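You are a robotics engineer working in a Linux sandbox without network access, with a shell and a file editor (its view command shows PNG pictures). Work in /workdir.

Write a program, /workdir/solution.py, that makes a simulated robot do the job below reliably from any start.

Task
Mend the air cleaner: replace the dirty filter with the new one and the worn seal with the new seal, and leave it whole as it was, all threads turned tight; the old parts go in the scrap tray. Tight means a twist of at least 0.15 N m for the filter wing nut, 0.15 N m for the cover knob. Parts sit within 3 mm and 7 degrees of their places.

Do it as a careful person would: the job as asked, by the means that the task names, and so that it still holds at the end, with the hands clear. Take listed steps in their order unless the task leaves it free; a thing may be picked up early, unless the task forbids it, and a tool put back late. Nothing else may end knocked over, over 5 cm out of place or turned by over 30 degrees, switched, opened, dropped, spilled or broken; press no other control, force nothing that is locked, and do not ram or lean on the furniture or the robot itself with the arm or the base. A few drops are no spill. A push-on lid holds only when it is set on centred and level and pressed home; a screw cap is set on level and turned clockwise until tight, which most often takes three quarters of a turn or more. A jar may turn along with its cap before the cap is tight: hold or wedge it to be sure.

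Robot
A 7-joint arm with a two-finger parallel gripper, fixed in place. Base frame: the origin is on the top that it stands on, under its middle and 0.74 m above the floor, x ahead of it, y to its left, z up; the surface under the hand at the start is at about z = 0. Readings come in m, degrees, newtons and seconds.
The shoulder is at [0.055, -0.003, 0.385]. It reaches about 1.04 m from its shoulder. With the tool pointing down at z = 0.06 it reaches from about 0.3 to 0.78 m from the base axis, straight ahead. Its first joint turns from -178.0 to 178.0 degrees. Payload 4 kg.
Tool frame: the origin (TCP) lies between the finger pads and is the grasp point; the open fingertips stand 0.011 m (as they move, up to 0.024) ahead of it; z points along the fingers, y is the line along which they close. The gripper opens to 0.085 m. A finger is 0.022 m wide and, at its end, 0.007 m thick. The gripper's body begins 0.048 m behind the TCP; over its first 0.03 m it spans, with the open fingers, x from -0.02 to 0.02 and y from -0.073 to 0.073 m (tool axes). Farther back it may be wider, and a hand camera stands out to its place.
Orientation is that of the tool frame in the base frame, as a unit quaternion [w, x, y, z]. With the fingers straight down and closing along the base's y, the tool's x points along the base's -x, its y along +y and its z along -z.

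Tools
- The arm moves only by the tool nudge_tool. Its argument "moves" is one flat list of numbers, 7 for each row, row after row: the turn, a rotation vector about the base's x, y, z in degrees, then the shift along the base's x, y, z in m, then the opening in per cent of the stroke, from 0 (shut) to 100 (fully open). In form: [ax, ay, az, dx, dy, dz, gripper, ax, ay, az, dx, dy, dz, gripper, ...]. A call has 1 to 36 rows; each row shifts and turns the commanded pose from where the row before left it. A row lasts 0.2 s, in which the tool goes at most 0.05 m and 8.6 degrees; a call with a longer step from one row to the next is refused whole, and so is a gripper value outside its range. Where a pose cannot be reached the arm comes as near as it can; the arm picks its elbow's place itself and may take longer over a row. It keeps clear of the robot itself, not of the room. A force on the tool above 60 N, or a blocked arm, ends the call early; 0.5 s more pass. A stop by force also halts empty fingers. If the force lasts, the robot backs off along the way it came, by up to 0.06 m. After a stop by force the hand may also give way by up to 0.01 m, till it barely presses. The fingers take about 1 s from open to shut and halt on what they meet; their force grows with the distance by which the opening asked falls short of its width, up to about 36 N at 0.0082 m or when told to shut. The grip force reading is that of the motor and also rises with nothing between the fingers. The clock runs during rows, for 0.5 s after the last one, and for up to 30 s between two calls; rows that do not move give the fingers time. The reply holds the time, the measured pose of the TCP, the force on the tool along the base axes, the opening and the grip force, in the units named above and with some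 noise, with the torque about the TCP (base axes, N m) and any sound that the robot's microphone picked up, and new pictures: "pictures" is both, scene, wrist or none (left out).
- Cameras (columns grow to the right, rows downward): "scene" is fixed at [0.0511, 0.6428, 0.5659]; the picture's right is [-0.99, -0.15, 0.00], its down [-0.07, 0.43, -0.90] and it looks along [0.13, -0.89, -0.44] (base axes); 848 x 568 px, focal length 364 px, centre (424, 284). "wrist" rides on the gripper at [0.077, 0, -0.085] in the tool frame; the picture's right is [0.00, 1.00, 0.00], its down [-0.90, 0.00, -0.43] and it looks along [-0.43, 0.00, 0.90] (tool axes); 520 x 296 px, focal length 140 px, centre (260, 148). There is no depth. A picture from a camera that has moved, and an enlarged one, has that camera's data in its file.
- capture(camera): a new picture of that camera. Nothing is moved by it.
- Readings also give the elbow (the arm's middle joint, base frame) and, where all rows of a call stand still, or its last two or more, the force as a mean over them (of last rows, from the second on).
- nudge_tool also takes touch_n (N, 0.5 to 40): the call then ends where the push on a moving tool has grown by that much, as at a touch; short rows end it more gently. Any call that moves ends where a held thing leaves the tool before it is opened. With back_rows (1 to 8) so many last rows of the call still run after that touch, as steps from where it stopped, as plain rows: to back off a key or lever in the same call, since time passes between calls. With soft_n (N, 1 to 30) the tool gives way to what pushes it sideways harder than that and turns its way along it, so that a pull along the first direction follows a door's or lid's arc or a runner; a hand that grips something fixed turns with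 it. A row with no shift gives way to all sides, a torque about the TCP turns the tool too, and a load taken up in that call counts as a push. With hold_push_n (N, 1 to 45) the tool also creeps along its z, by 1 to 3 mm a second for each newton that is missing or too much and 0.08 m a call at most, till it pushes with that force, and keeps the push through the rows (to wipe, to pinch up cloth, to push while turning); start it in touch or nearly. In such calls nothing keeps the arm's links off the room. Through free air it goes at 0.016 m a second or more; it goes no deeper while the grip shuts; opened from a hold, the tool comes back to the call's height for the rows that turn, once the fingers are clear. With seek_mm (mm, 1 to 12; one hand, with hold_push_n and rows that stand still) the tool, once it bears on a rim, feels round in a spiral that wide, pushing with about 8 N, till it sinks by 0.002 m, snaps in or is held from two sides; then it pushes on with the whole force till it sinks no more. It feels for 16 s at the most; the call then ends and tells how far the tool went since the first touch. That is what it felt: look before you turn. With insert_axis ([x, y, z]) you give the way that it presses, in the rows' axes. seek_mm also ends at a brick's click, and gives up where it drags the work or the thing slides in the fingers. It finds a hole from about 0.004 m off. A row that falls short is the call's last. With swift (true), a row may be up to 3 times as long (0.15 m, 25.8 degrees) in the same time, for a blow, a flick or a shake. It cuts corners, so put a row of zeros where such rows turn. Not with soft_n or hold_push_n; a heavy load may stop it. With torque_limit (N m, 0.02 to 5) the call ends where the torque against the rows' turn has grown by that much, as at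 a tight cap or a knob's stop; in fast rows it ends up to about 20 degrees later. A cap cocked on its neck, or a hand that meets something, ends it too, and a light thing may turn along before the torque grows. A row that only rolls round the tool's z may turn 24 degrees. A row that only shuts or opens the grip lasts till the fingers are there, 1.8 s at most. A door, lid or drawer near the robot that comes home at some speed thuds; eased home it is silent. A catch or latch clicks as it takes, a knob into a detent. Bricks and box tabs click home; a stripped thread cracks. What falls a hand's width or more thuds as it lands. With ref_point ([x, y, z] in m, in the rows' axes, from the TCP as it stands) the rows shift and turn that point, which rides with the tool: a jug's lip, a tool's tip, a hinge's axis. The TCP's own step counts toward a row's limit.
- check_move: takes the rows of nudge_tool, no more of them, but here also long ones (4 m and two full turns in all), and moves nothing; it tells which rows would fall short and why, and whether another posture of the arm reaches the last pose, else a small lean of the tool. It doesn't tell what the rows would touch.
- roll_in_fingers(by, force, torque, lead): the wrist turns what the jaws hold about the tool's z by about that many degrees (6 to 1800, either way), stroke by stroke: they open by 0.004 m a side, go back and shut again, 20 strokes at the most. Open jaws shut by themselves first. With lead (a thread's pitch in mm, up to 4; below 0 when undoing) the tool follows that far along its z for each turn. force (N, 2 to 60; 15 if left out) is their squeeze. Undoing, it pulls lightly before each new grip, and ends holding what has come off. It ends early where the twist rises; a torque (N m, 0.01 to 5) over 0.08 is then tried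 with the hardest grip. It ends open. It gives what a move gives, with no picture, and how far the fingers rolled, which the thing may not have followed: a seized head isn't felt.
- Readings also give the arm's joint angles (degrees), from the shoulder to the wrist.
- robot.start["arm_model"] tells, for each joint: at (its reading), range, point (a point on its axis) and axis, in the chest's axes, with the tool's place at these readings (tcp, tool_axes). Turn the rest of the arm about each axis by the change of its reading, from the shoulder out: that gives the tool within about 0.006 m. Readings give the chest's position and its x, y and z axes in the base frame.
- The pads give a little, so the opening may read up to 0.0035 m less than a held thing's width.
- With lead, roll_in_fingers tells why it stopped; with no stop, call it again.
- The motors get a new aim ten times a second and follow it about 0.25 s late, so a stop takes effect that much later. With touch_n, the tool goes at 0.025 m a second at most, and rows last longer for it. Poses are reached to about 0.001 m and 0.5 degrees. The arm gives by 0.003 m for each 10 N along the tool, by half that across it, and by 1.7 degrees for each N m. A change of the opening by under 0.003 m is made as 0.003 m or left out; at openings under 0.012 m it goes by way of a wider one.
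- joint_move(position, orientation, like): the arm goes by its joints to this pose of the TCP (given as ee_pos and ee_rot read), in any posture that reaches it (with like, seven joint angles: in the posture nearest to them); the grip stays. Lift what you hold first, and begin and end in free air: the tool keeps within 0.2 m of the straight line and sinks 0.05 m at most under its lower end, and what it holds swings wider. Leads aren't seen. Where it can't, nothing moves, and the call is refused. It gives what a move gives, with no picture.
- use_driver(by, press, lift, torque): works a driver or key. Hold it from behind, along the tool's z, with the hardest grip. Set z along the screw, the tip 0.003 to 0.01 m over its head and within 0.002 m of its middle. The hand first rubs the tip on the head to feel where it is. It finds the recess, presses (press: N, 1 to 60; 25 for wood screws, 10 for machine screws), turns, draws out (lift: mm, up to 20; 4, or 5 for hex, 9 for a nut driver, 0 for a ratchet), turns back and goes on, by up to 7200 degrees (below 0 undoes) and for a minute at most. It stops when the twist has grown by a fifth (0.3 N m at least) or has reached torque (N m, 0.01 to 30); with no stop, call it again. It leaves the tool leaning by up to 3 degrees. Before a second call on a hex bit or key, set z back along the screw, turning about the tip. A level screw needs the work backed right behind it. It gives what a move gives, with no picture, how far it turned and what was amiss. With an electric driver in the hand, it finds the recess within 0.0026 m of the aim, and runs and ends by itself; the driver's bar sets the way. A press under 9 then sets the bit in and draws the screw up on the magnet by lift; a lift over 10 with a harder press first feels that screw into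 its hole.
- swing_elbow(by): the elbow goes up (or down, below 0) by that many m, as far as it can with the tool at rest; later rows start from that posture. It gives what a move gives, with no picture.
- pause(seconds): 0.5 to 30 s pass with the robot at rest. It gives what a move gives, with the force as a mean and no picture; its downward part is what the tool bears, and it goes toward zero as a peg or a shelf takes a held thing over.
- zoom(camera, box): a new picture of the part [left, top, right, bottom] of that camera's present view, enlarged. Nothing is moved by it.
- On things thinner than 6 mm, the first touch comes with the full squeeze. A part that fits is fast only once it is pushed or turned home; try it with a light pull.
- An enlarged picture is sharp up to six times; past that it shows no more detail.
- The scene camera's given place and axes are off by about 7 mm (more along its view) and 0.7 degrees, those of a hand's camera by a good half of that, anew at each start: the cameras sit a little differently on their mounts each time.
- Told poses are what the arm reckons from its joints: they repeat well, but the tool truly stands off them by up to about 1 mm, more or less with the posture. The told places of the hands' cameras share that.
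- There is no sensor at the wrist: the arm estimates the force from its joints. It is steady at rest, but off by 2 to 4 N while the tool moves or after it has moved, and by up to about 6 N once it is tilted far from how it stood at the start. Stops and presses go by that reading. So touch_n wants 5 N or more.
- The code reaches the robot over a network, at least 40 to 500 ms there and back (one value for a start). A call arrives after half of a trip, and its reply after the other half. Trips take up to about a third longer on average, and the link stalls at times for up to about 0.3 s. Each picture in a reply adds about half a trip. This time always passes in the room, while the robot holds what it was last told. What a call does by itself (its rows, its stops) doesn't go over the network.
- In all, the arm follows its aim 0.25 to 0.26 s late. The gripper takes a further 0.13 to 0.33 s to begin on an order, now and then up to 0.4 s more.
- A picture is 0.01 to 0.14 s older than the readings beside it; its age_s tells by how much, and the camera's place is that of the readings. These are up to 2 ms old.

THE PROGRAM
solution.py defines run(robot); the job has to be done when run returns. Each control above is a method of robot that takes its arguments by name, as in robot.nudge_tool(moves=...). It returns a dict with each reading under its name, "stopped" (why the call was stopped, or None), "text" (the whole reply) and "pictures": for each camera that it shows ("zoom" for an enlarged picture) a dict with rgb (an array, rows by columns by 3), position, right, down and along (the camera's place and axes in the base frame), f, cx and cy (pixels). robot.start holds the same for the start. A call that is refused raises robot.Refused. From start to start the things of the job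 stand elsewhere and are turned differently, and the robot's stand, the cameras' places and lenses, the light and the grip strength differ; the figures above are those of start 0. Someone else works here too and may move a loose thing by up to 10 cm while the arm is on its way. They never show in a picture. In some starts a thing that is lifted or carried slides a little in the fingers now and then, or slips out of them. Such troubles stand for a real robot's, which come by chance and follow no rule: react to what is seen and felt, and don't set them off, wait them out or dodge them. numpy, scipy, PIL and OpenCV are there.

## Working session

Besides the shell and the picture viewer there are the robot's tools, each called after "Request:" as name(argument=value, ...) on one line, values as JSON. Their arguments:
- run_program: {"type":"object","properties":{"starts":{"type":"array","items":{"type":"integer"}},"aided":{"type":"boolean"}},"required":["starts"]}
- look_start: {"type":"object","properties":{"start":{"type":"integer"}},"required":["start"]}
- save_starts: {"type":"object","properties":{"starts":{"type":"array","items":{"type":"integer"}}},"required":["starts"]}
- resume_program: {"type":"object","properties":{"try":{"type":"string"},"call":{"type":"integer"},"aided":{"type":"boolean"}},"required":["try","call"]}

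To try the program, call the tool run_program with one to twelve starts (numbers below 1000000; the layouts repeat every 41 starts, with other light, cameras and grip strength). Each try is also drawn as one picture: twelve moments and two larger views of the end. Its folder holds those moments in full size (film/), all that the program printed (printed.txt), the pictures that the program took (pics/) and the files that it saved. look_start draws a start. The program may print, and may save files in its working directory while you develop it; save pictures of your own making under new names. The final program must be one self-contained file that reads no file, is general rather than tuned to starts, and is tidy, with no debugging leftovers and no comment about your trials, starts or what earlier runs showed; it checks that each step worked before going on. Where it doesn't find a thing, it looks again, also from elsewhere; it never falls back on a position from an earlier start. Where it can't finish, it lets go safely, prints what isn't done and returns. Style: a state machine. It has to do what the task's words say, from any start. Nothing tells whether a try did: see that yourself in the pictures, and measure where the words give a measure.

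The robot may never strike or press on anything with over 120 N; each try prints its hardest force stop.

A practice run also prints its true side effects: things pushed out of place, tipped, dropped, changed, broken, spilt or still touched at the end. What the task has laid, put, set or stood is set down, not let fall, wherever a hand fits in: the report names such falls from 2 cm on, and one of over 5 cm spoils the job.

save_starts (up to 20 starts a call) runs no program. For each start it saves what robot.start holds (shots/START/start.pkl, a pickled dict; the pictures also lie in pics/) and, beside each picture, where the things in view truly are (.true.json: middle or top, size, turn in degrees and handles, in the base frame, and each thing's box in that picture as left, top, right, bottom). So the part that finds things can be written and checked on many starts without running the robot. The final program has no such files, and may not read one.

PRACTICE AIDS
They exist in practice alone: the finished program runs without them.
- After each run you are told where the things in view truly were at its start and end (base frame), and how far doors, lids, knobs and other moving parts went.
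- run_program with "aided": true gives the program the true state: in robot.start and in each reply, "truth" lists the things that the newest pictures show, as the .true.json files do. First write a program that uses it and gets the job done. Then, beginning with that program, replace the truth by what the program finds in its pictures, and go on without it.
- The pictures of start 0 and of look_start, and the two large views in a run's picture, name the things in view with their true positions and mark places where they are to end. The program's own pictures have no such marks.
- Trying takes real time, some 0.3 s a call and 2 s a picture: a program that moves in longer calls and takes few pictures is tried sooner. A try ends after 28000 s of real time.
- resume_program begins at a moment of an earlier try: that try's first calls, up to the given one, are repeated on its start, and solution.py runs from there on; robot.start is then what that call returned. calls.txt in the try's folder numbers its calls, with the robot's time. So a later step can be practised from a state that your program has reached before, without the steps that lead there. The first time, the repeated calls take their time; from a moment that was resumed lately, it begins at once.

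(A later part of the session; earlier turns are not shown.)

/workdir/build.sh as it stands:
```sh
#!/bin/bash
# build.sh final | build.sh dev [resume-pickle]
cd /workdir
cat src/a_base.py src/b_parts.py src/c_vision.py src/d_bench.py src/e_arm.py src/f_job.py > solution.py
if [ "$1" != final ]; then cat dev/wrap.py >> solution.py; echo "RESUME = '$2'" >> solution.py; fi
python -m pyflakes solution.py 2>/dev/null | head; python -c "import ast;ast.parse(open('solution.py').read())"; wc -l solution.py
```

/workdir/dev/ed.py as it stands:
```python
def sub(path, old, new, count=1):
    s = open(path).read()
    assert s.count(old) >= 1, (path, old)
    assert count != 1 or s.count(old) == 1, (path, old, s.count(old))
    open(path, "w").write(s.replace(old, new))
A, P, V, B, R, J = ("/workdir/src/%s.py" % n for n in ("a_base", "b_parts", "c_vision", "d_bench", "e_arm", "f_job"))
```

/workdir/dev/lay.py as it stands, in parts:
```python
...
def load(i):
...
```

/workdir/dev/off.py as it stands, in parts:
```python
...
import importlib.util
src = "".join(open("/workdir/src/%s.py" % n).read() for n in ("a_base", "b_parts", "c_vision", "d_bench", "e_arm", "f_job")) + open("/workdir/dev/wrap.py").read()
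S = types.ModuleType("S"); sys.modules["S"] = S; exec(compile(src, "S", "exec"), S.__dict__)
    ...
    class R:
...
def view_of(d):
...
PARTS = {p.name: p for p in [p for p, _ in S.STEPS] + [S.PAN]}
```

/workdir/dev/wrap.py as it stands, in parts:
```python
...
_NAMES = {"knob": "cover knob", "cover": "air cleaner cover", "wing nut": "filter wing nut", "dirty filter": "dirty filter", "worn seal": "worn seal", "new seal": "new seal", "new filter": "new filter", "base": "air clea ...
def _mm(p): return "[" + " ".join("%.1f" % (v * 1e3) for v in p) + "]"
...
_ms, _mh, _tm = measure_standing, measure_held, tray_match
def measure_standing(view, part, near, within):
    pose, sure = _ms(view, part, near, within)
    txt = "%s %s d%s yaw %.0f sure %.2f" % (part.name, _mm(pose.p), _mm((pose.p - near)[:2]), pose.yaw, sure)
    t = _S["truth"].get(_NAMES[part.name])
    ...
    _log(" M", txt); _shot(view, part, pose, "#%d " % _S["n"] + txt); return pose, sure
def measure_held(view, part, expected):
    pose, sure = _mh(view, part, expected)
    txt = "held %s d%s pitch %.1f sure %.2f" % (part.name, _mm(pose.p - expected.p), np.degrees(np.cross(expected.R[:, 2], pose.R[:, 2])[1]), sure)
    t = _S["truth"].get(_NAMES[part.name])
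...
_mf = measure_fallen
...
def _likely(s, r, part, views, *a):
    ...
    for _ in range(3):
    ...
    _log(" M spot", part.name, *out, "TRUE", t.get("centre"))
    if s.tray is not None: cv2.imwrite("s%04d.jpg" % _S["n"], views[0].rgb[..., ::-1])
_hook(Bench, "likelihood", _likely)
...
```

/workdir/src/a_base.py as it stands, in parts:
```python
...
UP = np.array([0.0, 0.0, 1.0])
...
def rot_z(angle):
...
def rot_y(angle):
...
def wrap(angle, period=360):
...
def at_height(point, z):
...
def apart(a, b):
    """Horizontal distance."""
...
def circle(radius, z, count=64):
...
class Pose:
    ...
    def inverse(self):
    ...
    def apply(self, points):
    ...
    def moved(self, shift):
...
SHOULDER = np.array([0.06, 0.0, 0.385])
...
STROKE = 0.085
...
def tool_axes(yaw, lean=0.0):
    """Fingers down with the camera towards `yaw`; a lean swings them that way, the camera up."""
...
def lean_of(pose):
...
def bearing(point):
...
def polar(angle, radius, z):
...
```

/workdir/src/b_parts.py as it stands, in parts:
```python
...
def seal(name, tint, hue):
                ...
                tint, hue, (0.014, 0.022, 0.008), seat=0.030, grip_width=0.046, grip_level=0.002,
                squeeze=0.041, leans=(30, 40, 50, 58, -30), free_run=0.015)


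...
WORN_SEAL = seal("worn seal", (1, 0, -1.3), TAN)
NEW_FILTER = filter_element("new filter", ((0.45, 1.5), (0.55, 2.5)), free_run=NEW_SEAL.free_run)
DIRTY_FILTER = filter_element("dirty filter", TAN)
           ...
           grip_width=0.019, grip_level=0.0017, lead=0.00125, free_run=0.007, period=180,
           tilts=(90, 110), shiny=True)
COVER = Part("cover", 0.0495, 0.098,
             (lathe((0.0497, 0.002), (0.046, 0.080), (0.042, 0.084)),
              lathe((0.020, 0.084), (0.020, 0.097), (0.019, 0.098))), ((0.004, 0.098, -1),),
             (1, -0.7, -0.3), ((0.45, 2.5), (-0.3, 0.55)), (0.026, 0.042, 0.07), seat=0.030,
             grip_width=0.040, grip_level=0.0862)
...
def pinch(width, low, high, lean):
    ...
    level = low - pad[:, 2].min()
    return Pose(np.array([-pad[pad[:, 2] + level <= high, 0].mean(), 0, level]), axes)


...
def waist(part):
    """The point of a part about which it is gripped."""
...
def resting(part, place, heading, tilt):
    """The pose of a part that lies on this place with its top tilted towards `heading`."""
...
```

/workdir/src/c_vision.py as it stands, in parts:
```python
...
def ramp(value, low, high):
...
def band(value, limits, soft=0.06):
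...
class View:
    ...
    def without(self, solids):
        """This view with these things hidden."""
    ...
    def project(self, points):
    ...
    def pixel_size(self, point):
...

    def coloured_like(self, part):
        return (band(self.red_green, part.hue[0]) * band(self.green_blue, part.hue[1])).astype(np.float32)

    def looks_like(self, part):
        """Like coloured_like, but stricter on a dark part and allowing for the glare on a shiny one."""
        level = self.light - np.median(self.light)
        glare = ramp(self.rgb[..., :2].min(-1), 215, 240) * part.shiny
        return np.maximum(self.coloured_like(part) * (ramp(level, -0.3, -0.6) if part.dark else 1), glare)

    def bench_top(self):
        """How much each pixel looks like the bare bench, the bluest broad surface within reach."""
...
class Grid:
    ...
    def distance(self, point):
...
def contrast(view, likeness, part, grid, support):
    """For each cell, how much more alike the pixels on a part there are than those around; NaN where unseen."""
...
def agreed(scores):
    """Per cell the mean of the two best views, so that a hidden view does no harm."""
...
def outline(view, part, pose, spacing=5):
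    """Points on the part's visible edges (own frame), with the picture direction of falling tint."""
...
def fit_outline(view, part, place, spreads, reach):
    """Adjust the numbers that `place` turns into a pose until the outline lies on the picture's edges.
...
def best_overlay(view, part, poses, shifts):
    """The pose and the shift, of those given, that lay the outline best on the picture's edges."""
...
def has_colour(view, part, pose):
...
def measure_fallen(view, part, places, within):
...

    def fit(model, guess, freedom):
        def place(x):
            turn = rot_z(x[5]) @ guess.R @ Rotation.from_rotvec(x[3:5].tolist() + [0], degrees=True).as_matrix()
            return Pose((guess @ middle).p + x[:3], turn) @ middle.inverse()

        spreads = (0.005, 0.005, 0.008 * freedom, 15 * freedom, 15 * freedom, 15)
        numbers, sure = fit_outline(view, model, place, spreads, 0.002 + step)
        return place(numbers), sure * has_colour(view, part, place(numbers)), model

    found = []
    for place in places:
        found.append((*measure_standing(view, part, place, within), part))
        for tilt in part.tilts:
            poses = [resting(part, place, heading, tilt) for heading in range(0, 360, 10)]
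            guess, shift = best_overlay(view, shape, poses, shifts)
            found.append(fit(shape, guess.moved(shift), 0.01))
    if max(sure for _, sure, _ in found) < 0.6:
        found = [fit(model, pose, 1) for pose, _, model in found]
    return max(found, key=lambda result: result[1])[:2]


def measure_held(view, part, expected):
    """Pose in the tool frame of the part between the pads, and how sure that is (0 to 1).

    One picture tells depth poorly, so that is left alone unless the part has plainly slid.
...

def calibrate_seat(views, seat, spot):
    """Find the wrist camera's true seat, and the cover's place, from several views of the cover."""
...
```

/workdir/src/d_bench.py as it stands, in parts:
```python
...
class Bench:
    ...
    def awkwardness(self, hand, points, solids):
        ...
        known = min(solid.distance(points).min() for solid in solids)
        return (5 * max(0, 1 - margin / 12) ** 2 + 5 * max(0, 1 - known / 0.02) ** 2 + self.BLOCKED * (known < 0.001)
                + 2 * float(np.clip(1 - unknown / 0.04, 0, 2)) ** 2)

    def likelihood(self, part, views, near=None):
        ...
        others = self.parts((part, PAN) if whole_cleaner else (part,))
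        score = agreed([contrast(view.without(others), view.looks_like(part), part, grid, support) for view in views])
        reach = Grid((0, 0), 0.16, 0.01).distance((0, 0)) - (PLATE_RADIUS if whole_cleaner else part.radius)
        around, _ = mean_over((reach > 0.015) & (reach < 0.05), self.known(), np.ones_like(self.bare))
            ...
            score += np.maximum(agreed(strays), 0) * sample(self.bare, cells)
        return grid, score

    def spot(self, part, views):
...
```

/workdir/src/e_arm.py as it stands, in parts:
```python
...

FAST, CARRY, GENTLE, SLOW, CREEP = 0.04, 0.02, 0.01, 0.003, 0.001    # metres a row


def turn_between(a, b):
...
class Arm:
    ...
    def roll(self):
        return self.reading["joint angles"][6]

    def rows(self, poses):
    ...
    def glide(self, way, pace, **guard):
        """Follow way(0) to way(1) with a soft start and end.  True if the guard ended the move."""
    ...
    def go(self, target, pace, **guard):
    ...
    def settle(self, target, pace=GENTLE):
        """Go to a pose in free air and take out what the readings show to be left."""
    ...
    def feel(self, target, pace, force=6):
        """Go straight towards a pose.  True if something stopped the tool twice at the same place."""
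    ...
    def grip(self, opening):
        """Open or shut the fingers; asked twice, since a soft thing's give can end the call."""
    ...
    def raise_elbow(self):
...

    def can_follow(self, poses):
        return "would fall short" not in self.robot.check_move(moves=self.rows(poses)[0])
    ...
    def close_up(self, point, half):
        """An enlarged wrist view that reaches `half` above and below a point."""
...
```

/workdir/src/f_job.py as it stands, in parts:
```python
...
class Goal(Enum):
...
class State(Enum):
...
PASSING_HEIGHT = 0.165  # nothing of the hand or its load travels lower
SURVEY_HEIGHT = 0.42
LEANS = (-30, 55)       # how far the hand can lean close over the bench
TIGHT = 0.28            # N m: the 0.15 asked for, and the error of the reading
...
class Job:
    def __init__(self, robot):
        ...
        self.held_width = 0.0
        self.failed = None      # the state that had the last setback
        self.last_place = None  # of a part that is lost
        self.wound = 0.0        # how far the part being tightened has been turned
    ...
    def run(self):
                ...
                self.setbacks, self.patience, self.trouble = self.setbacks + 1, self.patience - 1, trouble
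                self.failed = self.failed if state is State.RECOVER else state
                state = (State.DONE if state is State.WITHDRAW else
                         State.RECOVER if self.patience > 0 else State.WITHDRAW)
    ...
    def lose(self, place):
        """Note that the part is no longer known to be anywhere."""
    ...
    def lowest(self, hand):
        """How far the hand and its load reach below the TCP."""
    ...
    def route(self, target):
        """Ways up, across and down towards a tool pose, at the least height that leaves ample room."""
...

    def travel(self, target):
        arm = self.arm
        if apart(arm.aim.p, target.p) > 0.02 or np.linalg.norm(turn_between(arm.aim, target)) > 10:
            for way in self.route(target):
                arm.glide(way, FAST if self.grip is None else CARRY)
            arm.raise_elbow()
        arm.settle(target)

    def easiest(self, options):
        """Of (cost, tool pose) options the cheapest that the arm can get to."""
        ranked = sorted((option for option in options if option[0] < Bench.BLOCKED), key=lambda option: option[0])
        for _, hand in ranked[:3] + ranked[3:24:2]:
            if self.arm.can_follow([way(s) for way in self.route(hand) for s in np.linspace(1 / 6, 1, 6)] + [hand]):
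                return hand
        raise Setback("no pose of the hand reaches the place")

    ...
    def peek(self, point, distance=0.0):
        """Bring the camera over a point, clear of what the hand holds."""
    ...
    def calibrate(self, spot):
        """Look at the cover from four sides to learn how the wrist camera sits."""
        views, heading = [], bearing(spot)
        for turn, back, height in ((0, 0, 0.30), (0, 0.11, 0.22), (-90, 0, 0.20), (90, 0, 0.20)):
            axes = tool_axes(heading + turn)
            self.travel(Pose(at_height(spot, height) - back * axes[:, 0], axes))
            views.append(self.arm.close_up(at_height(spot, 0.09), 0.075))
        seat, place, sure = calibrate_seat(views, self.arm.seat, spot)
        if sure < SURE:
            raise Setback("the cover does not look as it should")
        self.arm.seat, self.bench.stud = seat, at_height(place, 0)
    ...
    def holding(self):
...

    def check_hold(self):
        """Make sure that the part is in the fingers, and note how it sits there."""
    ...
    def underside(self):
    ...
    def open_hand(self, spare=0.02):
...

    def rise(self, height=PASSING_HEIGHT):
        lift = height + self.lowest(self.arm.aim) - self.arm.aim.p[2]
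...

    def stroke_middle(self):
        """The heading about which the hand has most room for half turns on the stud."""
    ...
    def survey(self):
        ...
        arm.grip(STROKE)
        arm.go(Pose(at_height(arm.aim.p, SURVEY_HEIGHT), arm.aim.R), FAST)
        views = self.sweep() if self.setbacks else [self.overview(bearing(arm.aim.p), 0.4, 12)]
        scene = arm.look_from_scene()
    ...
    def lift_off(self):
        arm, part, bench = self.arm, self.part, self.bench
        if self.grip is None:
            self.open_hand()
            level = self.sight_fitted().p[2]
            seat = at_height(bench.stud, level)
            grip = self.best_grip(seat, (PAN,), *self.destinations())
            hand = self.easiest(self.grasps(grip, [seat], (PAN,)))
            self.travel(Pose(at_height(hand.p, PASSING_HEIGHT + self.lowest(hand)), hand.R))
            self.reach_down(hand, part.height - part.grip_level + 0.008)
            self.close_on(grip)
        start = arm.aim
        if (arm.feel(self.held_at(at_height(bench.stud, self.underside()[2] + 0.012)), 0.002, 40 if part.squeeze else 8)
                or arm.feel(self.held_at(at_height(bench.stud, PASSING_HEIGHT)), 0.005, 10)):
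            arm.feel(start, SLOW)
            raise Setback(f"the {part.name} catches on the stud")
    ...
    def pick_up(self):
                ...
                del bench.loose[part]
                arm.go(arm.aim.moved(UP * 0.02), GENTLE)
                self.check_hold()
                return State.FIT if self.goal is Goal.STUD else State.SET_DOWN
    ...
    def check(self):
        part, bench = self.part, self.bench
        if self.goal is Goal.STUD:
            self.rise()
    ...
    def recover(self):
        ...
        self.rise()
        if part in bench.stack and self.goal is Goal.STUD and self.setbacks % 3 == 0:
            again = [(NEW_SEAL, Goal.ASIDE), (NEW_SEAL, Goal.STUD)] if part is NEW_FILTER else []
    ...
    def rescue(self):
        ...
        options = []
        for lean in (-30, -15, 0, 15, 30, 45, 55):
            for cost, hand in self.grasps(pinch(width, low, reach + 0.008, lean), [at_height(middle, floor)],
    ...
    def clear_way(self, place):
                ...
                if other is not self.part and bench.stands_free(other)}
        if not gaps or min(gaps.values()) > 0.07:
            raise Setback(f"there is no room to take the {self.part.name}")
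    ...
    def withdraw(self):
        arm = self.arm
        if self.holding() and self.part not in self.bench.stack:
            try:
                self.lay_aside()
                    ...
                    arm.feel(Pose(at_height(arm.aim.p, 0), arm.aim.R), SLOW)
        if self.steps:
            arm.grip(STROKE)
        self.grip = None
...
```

```bash
cd /workdir && python - <<'EOF'
import sys; sys.path.insert(0, "dev")
from ed import *
def between(path, a, b, new):
    s = open(path).read(); i = s.index(a); j = s.index(b, i); open(path, "w").write(s[:i] + new + s[j:])
# colours
between(V, "    def coloured_like(self, part):", "    def bench_top(self):", '''    def coloured_like(self, part):
        hue = band(self.red_green, part.hue[0]) * band(self.green_blue, part.hue[1])
        return np.maximum(hue, ramp(self.rgb[..., :2].min(-1), 205, 230) * part.shiny).astype(np.float32)

    def dark(self):
        return ramp(self.light - np.median(self.light), -0.3, -0.6)

''')
sub(B, "        score = agreed([contrast(view.without(others), view.looks_like(part), part, grid, support) for view in views])\n",
'''        score = agreed([contrast(view.without(others), view.coloured_like(part) * (view.dark() if part.dark else 1),
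                                 part, grid, support) for view in views])
''')
sub(B, "        return grid, score\n", "        return grid, np.where(abs(grid.distance(SHOULDER) - 0.58) < 0.46, score, -1)\n")
sub(P, "((0.45, 1.5), (0.55, 2.5)), free_run", "((0.40, 1.5), (0.30, 2.5)), free_run")
sub(P, "tilts=(90, 110), shiny", "tilts=(90, 131, 180), shiny")
sub(P, "leans=(30, 40, 50, 58, -30)", "leans=(30, 40, 45, 50, 55, -30)")
sub(P, "pad[:, 2] + level <= high, 0]", "pad[:, 2] + level <= max(high, low + 0.005), 0]")
# fallen
between(V, "    def fit(model, guess, freedom):", "def measure_held(", '''    def fit(model, guess, freedom):
        def place(x):
            turn = rot_z(x[5]) @ guess.R @ Rotation.from_rotvec([*x[3:5], x[6]], degrees=True).as_matrix()
            return Pose((guess @ middle).p + (x[0], x[1], max(x[2], -0.001)), turn) @ middle.inverse()

        spreads = (0.005, 0.005, 0.008 * freedom, 15 * freedom, 15 * freedom, 15, 10)
        numbers, sure = fit_outline(view, model, place, spreads, 0.002 + step)
        return place(numbers), sure * has_colour(view, part, place(numbers)), model

    found = []
    for place in places:
        found.append((*measure_standing(view, part, place, within), part))
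        for tilt in part.tilts:
            poses = [resting(part, place, heading, tilt) for heading in range(0, 360, 10)]
            guess, shift = best_overlay(view, shape, poses, shifts)
            found.append(fit(shape, guess.moved(shift), 0.001))
    lying = max(found, key=lambda result: result[1])
    if lying[1] > 0.6:
        return lying[:2]
    propped = max((fit(model, pose, 1) for pose, _, model in found), key=lambda result: result[1])
    return (propped if propped[1] > lying[1] + 0.2 else lying)[:2]


''')
between(V, "def measure_held(", "def calibrate_seat(", '''def measure_held(view, part, expected, fresh):
    """Pose in the tool frame of the part between the pads, and how sure that is (0 to 1).

    One picture tells depth poorly, so only one thing is let vary at a time: a part may be a little off
    centre in a fresh grip, it may slide along the fingers, and it may, least likely, swing between them.
    """
    hand, pivot, model = view.hand, expected.apply(waist(part)), part
    if part.squeeze:
        squash = (1, min(1, view.width / part.grip_width), 1)
        model = dataclasses.replace(part, pieces=(part.pieces[0] * squash,))
    poses = [hand @ expected @ Pose(np.zeros(3), rot_z(turn)) for turn in range(-25, 26, 5) if part.period or not turn]

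    def fit(axis, low, high, swing):
        slides = np.arange(low, high + 0.0005, 0.001)[:, None] * np.eye(3)[axis]
        guess, shift = best_overlay(view, model, poses, slides @ hand.R.T)

        def in_hand(x):
            slide = shift @ hand.R + x[0] * np.eye(3)[axis] + (0, x[1], 0)
            return (Pose(pivot + slide, rot_y(x[2] * swing)) @ Pose(-pivot) @ hand.inverse() @ guess
                    @ Pose(np.zeros(3), rot_z(x[3] * bool(part.period))))

        numbers, sure = fit_outline(view, model, lambda x: hand @ in_hand(x), (0.003, 0.0005, 3, 8), 0.0025)
        return in_hand(numbers), sure * has_colour(view, part, hand @ in_hand(numbers))

    if fresh:
        held, sure = fit(0, -0.001, 0.001, False)
        if sure > 0.5 and np.linalg.norm(held.p - expected.p) < 0.0017:
            return held, sure
    slid = fit(2, -0.004, 0.012, False)
    if slid[1] > 0.5 or part.lead:
        return slid
    swung = fit(2, -0.004, 0.012, True)
    return swung if swung[1] > slid[1] + 0.2 else slid


''')
sub(J, "    def check_hold(self):", "    def check_hold(self, fresh=False):")
sub(J, "measure_held(view, part, expected)", "measure_held(view, part, expected, fresh)")
sub(J, "                arm.go(arm.aim.moved(UP * 0.02), GENTLE)\n                self.check_hold()", "                arm.go(arm.aim.moved(UP * 0.02), GENTLE)\n                self.check_hold(fresh=True)")
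# reach
sub(B, '''        return (5 * max(0, 1 - margin / 12) ** 2 + 5 * max(0, 1 - known / 0.02) ** 2 + self.BLOCKED * (known < 0.001)
                + 2 * float(np.clip(1 - unknown / 0.04, 0, 2)) ** 2)''', '''        return (5 * max(0, 1 - margin / 12) ** 2 + 5 * max(0, 1 - known / 0.02) ** 2
                + 2 * float(np.clip(1 - unknown / 0.04, 0, 2)) ** 2 + self.BLOCKED * (known < 0.001 or margin < -3))''')
sub(J, "min(gaps.values()) > 0.07", "min(gaps.values()) > 0.15")
sub(J, "LEANS = (-30, 55) ", "LEANS = (-35, 55) ")
sub(J, "for lean in (-30, -15, 0, 15, 30, 45, 55):", "for lean in (LEANS[0], -20, 0, 15, 30, 45, LEANS[1]):")
# wrist
sub(R, '''        return self.reading["joint angles"][6]
''', '''        return self.reading["joint angles"][4] + self.reading["joint angles"][6]

    @property
    def wrist_reversed(self):
        return self.reading["joint angles"][5] < 0
''')
sub(R, '''    def can_follow(self, poses):''', '''    def reset_posture(self):
        """Go high and turn the joints to the posture that leaves the hand most room to roll."""
        angle = float(np.clip(bearing(self.aim.p), -70, 70))
        self.go(Pose(polar(angle, 0.45, SURVEY_HEIGHT), self.aim.R), FAST)
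        x, y, z, w = Rotation.from_matrix(tool_axes(angle, 20)).as_quat().tolist()
        self.reading = self.robot.joint_move(position=self.aim.p.tolist(), orientation=[w, x, y, z],
                                             like=[angle, 10, 0, 95, 0, 55, 0])
        self.aim = self.pose

    def can_follow(self, poses):''')
sub(J, "SURVEY_HEIGHT = 0.42\n", "")
sub(R, "# metres a row\n", "# metres a row\nSURVEY_HEIGHT = 0.42    # well over all that stands on the bench\n")
between(J, "    def travel(self, target):", "    def easiest(", '''    def travel(self, target):
        arm = self.arm
        if apart(arm.aim.p, target.p) > 0.02 or np.linalg.norm(turn_between(arm.aim, target)) > 10:
            self.cross(target)
            if arm.wrist_reversed and lean_of(target) < 10 and self.grip is None:
                arm.reset_posture()
                self.cross(target)
            arm.raise_elbow()
        arm.settle(target)

    def cross(self, target):
        for way in self.route(target):
            self.arm.glide(way, FAST if self.grip is None else CARRY)

''')
sub(J, "        arm.go(Pose(at_height(arm.aim.p, SURVEY_HEIGHT), arm.aim.R), FAST)\n",
 "        arm.go(Pose(polar(np.clip(bearing(arm.aim.p), -90, 90), 0.45, SURVEY_HEIGHT), arm.aim.R), FAST)\n")
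# survey
between(J, "        views, heading = [], bearing(spot)\n", "        seat, place, sure = calibrate_seat", '''        views, heading = [], bearing(spot)
        self.peek(spot, 0.30)
        spot = measure_standing(self.arm.close_up(at_height(spot, 0.09), 0.12), COVER, spot, 0.05)[0].p
        for turn, back, height in ((0, 0, 0.30), (0, 0.11, 0.22), (-90, 0, 0.20), (90, 0, 0.20)):
            axes = tool_axes(heading + turn)
            self.travel(Pose(at_height(spot, height) - back * axes[:, 0], axes))
            views.append(self.arm.close_up(at_height(spot, 0.09), 0.075))
''')
# recover
sub(J, "        self.failed = None      # the state that had the last setback\n", "")
sub(J, "                self.failed = self.failed if state is State.RECOVER else state\n", "")
between(J, "    def rise(self", "    def stroke_middle(", '''    def raised(self, height=PASSING_HEIGHT):
        """The tool pose straight above the present one at which nothing reaches below this height."""
        aim = self.arm.aim
        return aim.moved(UP * max(0, height + self.lowest(aim) - aim.p[2]))

    def rise(self, height=PASSING_HEIGHT):
        self.arm.go(self.raised(height), CARRY)

    def lifts_clear(self):
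        """Lift what the hand holds, if that is not fast.  True if it came."""
        return self.holding() and self.part not in self.bench.stack and not self.arm.feel(self.raised(), 0.005, 8)

''')
between(J, "        part, bench = self.part, self.bench\n        if bench.tray is None:", "        if part in bench.stack and self.goal is Goal.STUD and", '''        arm, part, bench = self.arm, self.part, self.bench
        if bench.tray is None:
            return State.SURVEY
        if self.lifts_clear():
            return State.LAY_ASIDE
        if self.grip is not None and not (self.holding() and part in bench.stack):
            self.lose(self.underside())
        elif part in bench.loose:
            self.lose(bench.loose[part].p)
        self.open_hand(0.03)
        self.rise()
        if arm.wrist_reversed:
            arm.reset_posture()
''')
between(J, "        if self.holding() and self.part not in self.bench.stack:\n            try:", "            try:", "        if self.lifts_clear():\n")
sub(J, "        if self.steps:\n            arm.grip(STROKE)", "        if self.steps:\n            arm.grip(min(arm.width + 0.02, STROKE))")
s = open("dev/wrap.py").read()
s = s.replace('''def measure_held(view, part, expected):
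    pose, sure = _mh(view, part, expected)''', '''def _dump(kind, view, part, **k):
    pickle.dump(dict(rgb=view.rgb.round().astype(np.uint8), clear=view.clear.astype(np.uint8), focal=view.focal, centre=view.centre, hand=(view.hand.p, view.hand.R), camera=(view.camera.p, view.camera.R), width=view.width, part=part.name,
        truth=_S["truth"].get(_NAMES[part.name]), **k), open("%s_%d_%d.pkl" % (kind, _S["n"], _S["k"] % 10), "wb"))
def measure_held(view, part, expected, fresh):
    pose, sure = _mh(view, part, expected, fresh); _dump("held", view, part, expected=(expected.p, expected.R), fresh=fresh)''')
s = s.replace('''    pose, sure = _ms(view, part, near, within)
''', '''    pose, sure = _ms(view, part, near, within); _dump("stand", view, part, near=near, within=within)
''')
s = s.replace('views[0].rgb[..., ::-1])', 'views[0].rgb[..., ::-1].astype(np.uint8))')
open("dev/wrap.py", "w").write(s)
EOF
./build.sh dev; python - <<'EOF'
import sys, glob, time; sys.path.insert(0, "/workdir/dev")
from off import *
for f in sorted(glob.glob("/workdir/runs/040_start8/fallen_*.pkl") + glob.glob("/workdir/runs/040_start36/fallen_*.pkl"))[:60]:
    d = pickle.load(open(f, "rb")); t = d["truth"]
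    if np.hypot(*(np.array(t["centre"])[:2] - d["places"][0][:2])) > 0.04: continue
    part = PARTS[d["part"]]; t0 = time.time(); pose, sure = S._mf(view_of(d), part, d["places"], 0.025)
    print(f.split("/", 3)[3][4:], part.name, "tilt %.0f/%s sure %.2f" % (pose.tilt, t["tilt"], sure), S._mm(np.array(t["centre"]) - pose.apply(S.UP * part.height / 2)), "%.1fs" % (time.time() - t0))
EOF
```

```text
1975 solution.py
start36/fallen_274.pkl wing nut tilt 0/0 sure 0.87 [-1.1 -0.2 0.5] 1.1s
start36/fallen_354.pkl new seal tilt 0/0 sure 0.67 [-0.9 -0.6 0.0] 0.2s
start36/fallen_376.pkl new seal tilt 0/0 sure 0.53 [-1.1 -0.3 0.0] 0.4s
start36/fallen_397.pkl new seal tilt 0/0 sure 0.60 [-1.0 -0.4 0.0] 0.3s
start36/fallen_434.pkl new seal tilt 0/0 sure 0.72 [-0.2 0.5 0.0] 0.3s
start36/fallen_510.pkl new filter tilt 0/0 sure 0.97 [0.2 0.5 0.0] 0.4s
start36/fallen_559.pkl new filter tilt 0/0 sure 0.94 [0.0 0.5 0.0] 0.5s
start36/fallen_605.pkl new filter tilt 0/0 sure 0.96 [-0.1 -0.2 0.0] 0.5s
start36/fallen_638.pkl new filter tilt 0/0 sure 0.99 [-0.5 0.0 0.0] 0.4s
start36/fallen_654.pkl new filter tilt 0/0 sure 0.97 [-0.7 0.1 0.0] 0.4s
start36/fallen_717.pkl wing nut tilt 0/0 sure 0.77 [-0.6 -0.3 0.5] 0.9s
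start36/fallen_735.pkl wing nut tilt 0/0 sure 0.75 [-0.6 -0.4 0.5] 0.9s
start36/fallen_752.pkl wing nut tilt 0/0 sure 0.77 [-0.4 -0.6 0.5] 0.9s
start36/fallen_784.pkl wing nut tilt 0/0 sure 0.74 [-0.5 -0.5 0.5] 0.8s
start8/fallen_423.pkl wing nut tilt 0/0 sure 0.67 [0.6 -0.2 0.5] 0.9s
start8/fallen_453.pkl wing nut tilt 0/0 sure 0.68 [0.0 0.2 0.5] 0.8s
start8/fallen_515.pkl wing nut tilt 131/131 sure 0.52 [-0.2 0.6 0.1] 1.0s
start8/fallen_553.pkl wing nut tilt 90/131 sure 0.48 [1.7 -0.1 -2.5] 1.2s
start8/fallen_570.pkl wing nut tilt 131/131 sure 0.46 [0.5 0.7 0.1] 1.2s
start8/fallen_580.pkl wing nut tilt 131/131 sure 0.46 [-0.0 0.4 0.1] 1.1s
start8/fallen_608.pkl wing nut tilt 131/131 sure 0.45 [0.9 0.4 0.1] 1.1s
start8/fallen_637.pkl wing nut tilt 131/131 sure 0.51 [-0.8 0.0 0.1] 1.2s
start8/fallen_666.pkl wing nut tilt 131/131 sure 0.51 [-0.0 -0.1 0.1] 1.1s
start8/fallen_695.pkl wing nut tilt 131/131 sure 0.53 [-0.9 -0.0 0.1] 1.1s
start8/fallen_724.pkl wing nut tilt 131/131 sure 0.54 [-0.4 0.1 0.1] 1.1s
start8/fallen_745.pkl wing nut tilt 131/131 sure 0.55 [-0.4 0.4 0.1] 1.1s
start8/fallen_774.pkl wing nut tilt 131/131 sure 0.58 [-0.1 0.5 0.1] 1.1s
start8/fallen_792.pkl wing nut tilt 131/131 sure 0.49 [-0.4 0.5 0.1] 1.1s
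start8/fallen_823.pkl wing nut tilt 90/90 sure 0.66 [-0.1 -0.2 -0.5] 0.8s
```

```bash
cd /workdir && cat > dev/ov.py <<'EOF'
import sys; sys.path.insert(0, "/workdir/dev")
from off import *
import cv2
def overlay(view, part, pose, half=0.028, size=460):
    c = view.project(pose.apply(S.UP * part.height / 2)); k = size / (2 * half / view.pixel_size(pose.p))
    M = np.float32([[k, 0, size / 2 - k * (c[0] - .5)], [0, k, size / 2 - k * (c[1] - .5)]])
    im = cv2.warpAffine(view.rgb[..., ::-1].clip(0, 255).astype(np.uint8), M, (size, size), flags=cv2.INTER_CUBIC)
    for u in view.project(pose.apply(S.outline(view, part, pose, 2)[0])):
        p = (u - c) * k + size / 2; cv2.circle(im, (int(p[0]), int(p[1])), 1, (0, 0, 255), -1)
    return im
EOF
python - <<'EOF'
import sys; sys.path.insert(0, "/workdir/dev")
from ov import *
ims = []
for n in (515, 745, 823):
    d = pickle.load(open(f"/workdir/runs/040_start8/fallen_{n}.pkl", "rb")); v = view_of(d); pose, sure = S._mf(v, S.NUT, d["places"], 0.025); ims.append(overlay(v, S.NUT, pose))
cv2.imwrite("/workdir/view/a.jpg", np.hstack(ims))
EOF
```

```text
(no output)
```

View /workdir/view/a.jpg

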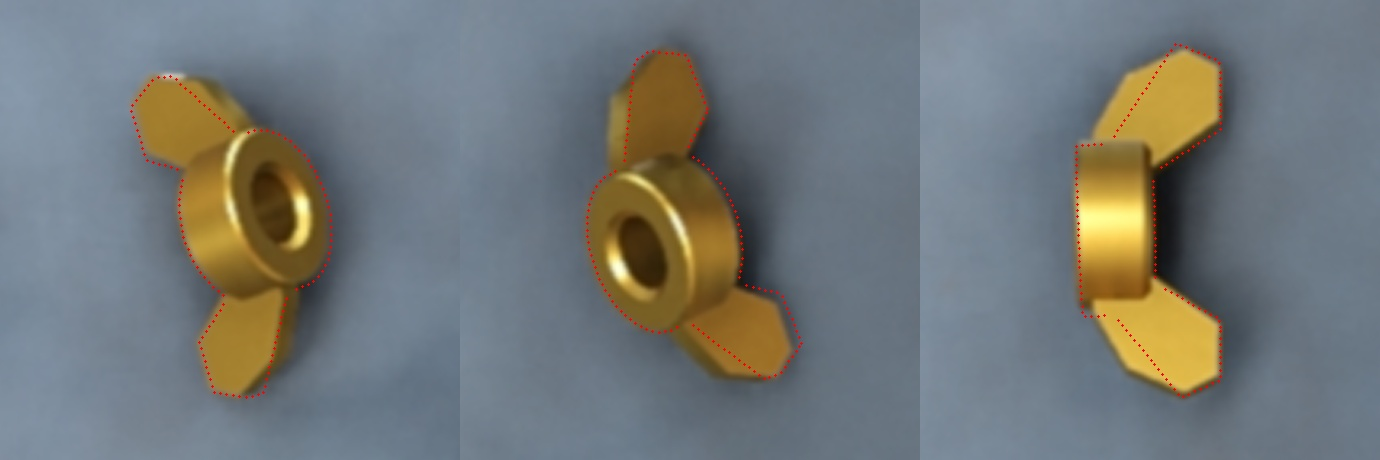

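```bash
cd /workdir && wc -l src/*.py && cat build.sh && cat src/a_base.py src/b_parts.py
```

```text
  145 src/a_base.py
  118 src/b_parts.py
  394 src/c_vision.py
  215 src/d_bench.py
  180 src/e_arm.py
  778 src/f_job.py
 1830 total
#!/bin/bash
# build.sh final | build.sh dev [resume-pickle]
cd /workdir
cat src/a_base.py src/b_parts.py src/c_vision.py src/d_bench.py src/e_arm.py src/f_job.py > solution.py
if [ "$1" != final ]; then cat dev/wrap.py >> solution.py; echo "RESUME = '$2'" >> solution.py; fi
python -m pyflakes solution.py 2>/dev/null | head; python -c "import ast;ast.parse(open('solution.py').read())"; wc -l solution.py
"""Service the air cleaner: swap its filter and seal, then close it up tight.

Lengths are in metres, angles in degrees, poses in the robot's base frame.  A part's own frame has
its origin in the middle of its underside and z along its bore.
"""
import contextlib
import copy
import dataclasses
import functools
import itertools
import math
from enum import Enum, auto

import cv2
import numpy as np
from scipy import ndimage
from scipy.optimize import least_squares
from scipy.spatial.transform import Rotation

UP = np.array([0.0, 0.0, 1.0])


class Setback(Exception):
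    """A step did not work out; the state machine may try it again."""


# ---------------------------------------------------------------------------------------------
# Geometry
# ---------------------------------------------------------------------------------------------

def rot_z(angle):
    c, s = math.cos(math.radians(angle)), math.sin(math.radians(angle))
    return np.array([[c, -s, 0], [s, c, 0], [0, 0, 1]])


def rot_y(angle):
    c, s = math.cos(math.radians(angle)), math.sin(math.radians(angle))
    return np.array([[c, 0, s], [0, 1, 0], [-s, 0, c]])


def wrap(angle, period=360):
    return (angle + period / 2) % period - period / 2


def at_height(point, z):
    return np.array([point[0], point[1], z])


def apart(a, b):
    """Horizontal distance."""
    return math.hypot(a[0] - b[0], a[1] - b[1])


def circle(radius, z, count=64):
    angle = np.arange(count) * 2 * np.pi / count
    return np.stack([radius * np.cos(angle), radius * np.sin(angle), np.full(count, z)], 1)


def lathe(*profile):
    """Corner points of a convex solid of revolution with these (radius, z) rings."""
    return np.vstack([circle(radius, z) for radius, z in profile])


def box(xs, ys, zs):
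    return np.array(list(itertools.product(xs, ys, zs)), float)


@dataclasses.dataclass
class Pose:
    p: np.ndarray
    R: np.ndarray = dataclasses.field(default_factory=lambda: np.eye(3))

    def __matmul__(self, other):
        return Pose(self.p + self.R @ other.p, self.R @ other.R)

    def inverse(self):
        return Pose(-self.R.T @ self.p, self.R.T)

    def apply(self, points):
        return points @ self.R.T + self.p

    def moved(self, shift):
        return Pose(self.p + shift, self.R)

    @property
    def yaw(self):
        """Heading of the x axis, read off the y axis so that it holds at any lean."""
        side = np.cross(UP, self.R[:, 0]) @ self.R[:, 1]
        y = self.R[:, 1] * (1 if side >= 0 else -1)
        return math.degrees(math.atan2(-y[0], y[1]))

    @property
    def tilt(self):
        return math.degrees(math.acos(np.clip(self.R[2, 2], -1, 1)))


# ---------------------------------------------------------------------------------------------
# The robot's build
# ---------------------------------------------------------------------------------------------

SHOULDER = np.array([0.06, 0.0, 0.385])
UPPER_ARM, FOREARM, WRIST_TO_TCP = 0.4208, 0.3143, 0.3095
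STROKE = 0.085
PAD_HALF_WIDTH, PAD_LENGTH = 0.011, 0.0375


def tool_axes(yaw, lean=0.0):
    """Fingers down with the camera towards `yaw`; a lean swings them that way, the camera up."""
    return rot_z(yaw) @ rot_y(-lean) @ np.diag([1.0, -1.0, -1.0])


def lean_of(pose):
    return math.degrees(math.atan2(pose.R[2, 0], -pose.R[2, 2]))


def bearing(point):
    return math.degrees(math.atan2(point[1] - SHOULDER[1], point[0] - SHOULDER[0]))


def polar(angle, radius, z):
    return at_height(SHOULDER, z) + rot_z(angle)[:, 0] * radius


def fingertip(width):
    """How far the fingertips stand ahead of the TCP at this opening."""
    return math.sqrt(0.0575 ** 2 - (0.037 - (STROKE - width) / 2) ** 2) - 0.033


def finger_boxes(width):
    """The fingers and the front of the gripper as (xs, ys, zs) ranges in the tool frame."""
    half, tip = width / 2, fingertip(width)
    boxes = [((-0.02, 0.02), (-0.05, 0.05), (-0.07, -0.048)),
             ((-0.036, 0.036), (-0.045, 0.045), (-0.11, -0.075))]
    for side in (1, -1):
        boxes += [((-0.011, 0.011), (side * half, side * (half + 0.008)), (tip - PAD_LENGTH, tip)),
                  ((-0.014, 0.014), (side * half, side * (half + 0.02)), (tip - 0.05, tip - 0.02)),
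                  ((-0.019, 0.019), (side * (half + 0.002), side * (half + 0.03)), (-0.07, tip - 0.045)),
                  ((-0.02, 0.02), (side * 0.03, side * 0.073), (-0.095, -0.05))]
    return boxes


WRIST_BOXES = [((0.04, 0.10), (-0.02, 0.02), (-0.125, -0.085)),
               ((-0.055, -0.035), (-0.02, 0.02), (-0.125, -0.087)),
               ((0.0, 0.08), (-0.046, 0.046), (-0.175, -0.145)),
               ((-0.042, 0.042), (-0.042, 0.042), (-0.35, -0.11))]


# ---------------------------------------------------------------------------------------------
# The parts
# ---------------------------------------------------------------------------------------------

@dataclasses.dataclass(frozen=True, eq=False)
class Part:
    name: str
    radius: float
    height: float
    pieces: tuple              # convex solids that make up its outline
    rings: tuple               # other sharp circles: (radius, z, +1 if the tint is higher inside)
    tint: tuple                # weights of red, green and blue that set it off from its background
    hue: tuple                 # ranges of ln(R/G) and of ln(G/B) on it
    patch: tuple               # (inner radius, outer radius, z) of the ring that shows this hue
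    seat: float = 0.0          # height of its underside when fitted
    grip_width: float = 0.0
    grip_level: float = 0.0    # how far above its underside the fingertips end
    squeeze: float = 0.0       # the opening to ask for when holding it
    leans: tuple = (0,)        # leans of the hand that can work it on the stud, best first
    lead: float = 0.0          # pitch of its thread
    free_run: float = 0.0      # how far above its seat it rests before its thread or push fit takes
    period: float = 0.0        # the turn after which it looks the same, 0 if round
    tilts: tuple = (90,)       # tilts at which it can lie once it has fallen over
    shiny: bool = False        # its brightness varies too much to go by
    dark: bool = False


def knob_ribs():
    rib = np.vstack([box((0.013,), (-0.003, 0.003), (0.0102, 0.0218)),
                     box((0.0163,), (-0.0013, 0.0013), (0.0102, 0.0218))])
    return tuple(rib @ rot_z(angle).T for angle in np.arange(22.5, 360, 45))


def nut_wings():
    wing = np.array([(x, y, z) for y in (-0.0017, 0.0017) for x, z in
                     ((0.007, 0.002), (0.007, 0.009), (0.0115, 0.017), (0.018, 0.017), (0.02, 0.012))])
    return wing, wing @ rot_z(180).T


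def seal(name, tint, hue):
    return Part(name, 0.023, 0.010, (lathe((0.023, 0), (0.023, 0.010)),), ((0.0133, 0.010, -1),),
                tint, hue, (0.014, 0.022, 0.008), seat=0.030, grip_width=0.046, grip_level=0.002,
                squeeze=0.041, leans=(30, 40, 45, 50, 55, -30), free_run=0.015)


def filter_element(name, hue, free_run=0.0):
    return Part(name, 0.029, 0.048, (lathe((0.029, 0.045), (0.029, 0.048)),), ((0.0047, 0.048, -1),),
                (1, 0, -1.2), hue, (0.008, 0.027, 0.048), seat=0.040, grip_width=0.058,
                grip_level=0.034, leans=(0, 15, 25, 35, 45, -20), free_run=free_run)


TAN = ((0.10, 0.55), (0.15, 0.70))
NEW_SEAL = seal("new seal", (-1, 1.5, -0.5), ((-2.5, -0.25), (0.08, 1.2)))
WORN_SEAL = seal("worn seal", (1, 0, -1.3), TAN)
NEW_FILTER = filter_element("new filter", ((0.40, 1.5), (0.30, 2.5)), free_run=NEW_SEAL.free_run)
DIRTY_FILTER = filter_element("dirty filter", TAN)
NUT = Part("wing nut", 0.020, 0.017,
           (lathe((0.0095, 0), (0.0095, 0.0078), (0.0083, 0.009)), *nut_wings()), (),
           (-1, 2, -1), ((-0.05, 0.55), (0.2, 3.0)), (0.005, 0.010, 0.008), seat=0.088,
           grip_width=0.019, grip_level=0.0017, lead=0.00125, free_run=0.007, period=180,
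           tilts=(90, 131, 180), shiny=True)
COVER = Part("cover", 0.0495, 0.098,
             (lathe((0.0497, 0.002), (0.046, 0.080), (0.042, 0.084)),
              lathe((0.020, 0.084), (0.020, 0.097), (0.019, 0.098))), ((0.004, 0.098, -1),),
             (1, -0.7, -0.3), ((0.45, 2.5), (-0.3, 0.55)), (0.026, 0.042, 0.07), seat=0.030,
             grip_width=0.040, grip_level=0.0862)
KNOB = Part("knob", 0.016, 0.023,
            (lathe((0.011, 0), (0.011, 0.0093)), lathe((0.0146, 0.0093), (0.0146, 0.022), (0.0137, 0.023)),
             *knob_ribs()), (),
            (-0.5, -0.25, -0.25), ((-0.20, 0.30), (-0.20, 0.35)), (0.0, 0.013, 0.020), seat=0.128,
            grip_width=0.030, grip_level=0.008, lead=0.001, free_run=0.0065, period=45,
            tilts=(67, 90, 180), dark=True)
PAN = Part("base", 0.053, 0.040, (), ((0.050, 0.030, 1), (0.051, 0.040, -1)),
           (0.33, 0.33, 0.33), ((-0.20, 0.35), (-0.20, 0.40)), (0.025, 0.058, 0.030))

STUD_TIP, SPIGOT_TOP, SPIGOT_RADIUS = 0.137, 0.05, 0.0135
PLATE_SIZE, PLATE_RADIUS, PLATE_HEIGHT = np.array([0.16, 0.12]), 0.10, 0.015
COVER_SHOULDER = 0.084
TRAY_SIZE, TRAY_HEIGHT, TRAY_WALL, TRAY_FLOOR = np.array([0.19, 0.14]), 0.03, 0.01, 0.004


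@functools.cache
def pinch(width, low, high, lean):
    """The tool pose that centres the pads on the z axis between two heights, fingertips at the lower."""
    axes, tip = tool_axes(0, lean), fingertip(width)
    pad = box(np.linspace(-PAD_HALF_WIDTH, PAD_HALF_WIDTH, 23), (0,),
              np.linspace(tip - PAD_LENGTH, tip, 38)) @ axes.T
    level = low - pad[:, 2].min()
    return Pose(np.array([-pad[pad[:, 2] + level <= max(high, low + 0.005), 0].mean(), 0, level]), axes)


def grip_on(part, lean):
    """Pose of the tool in the frame of an upright part that it holds with this lean."""
    return pinch(part.grip_width, part.grip_level, part.height, lean)


def waist(part):
    """The point of a part about which it is gripped."""
    return UP * (part.grip_level + part.height) / 2


def envelope(part):
    return lathe((part.radius, 0), (part.radius, part.height))[::4]


def whole(part):
    """The part with an outline that holds from any side."""
    pieces = (lathe((part.radius, 0), (part.radius, part.height)),) if len(part.pieces) == 1 else part.pieces
    return dataclasses.replace(part, pieces=pieces, rings=())


def resting(part, place, heading, tilt):
    """The pose of a part that lies on this place with its top tilted towards `heading`."""
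    axes = rot_z(heading) @ rot_y(tilt) @ rot_z(90)
    lowest = (np.vstack(whole(part).pieces) @ axes[2]).min()
    return Pose(place - at_height(axes[:, 2] * part.height / 2, lowest), axes)
```

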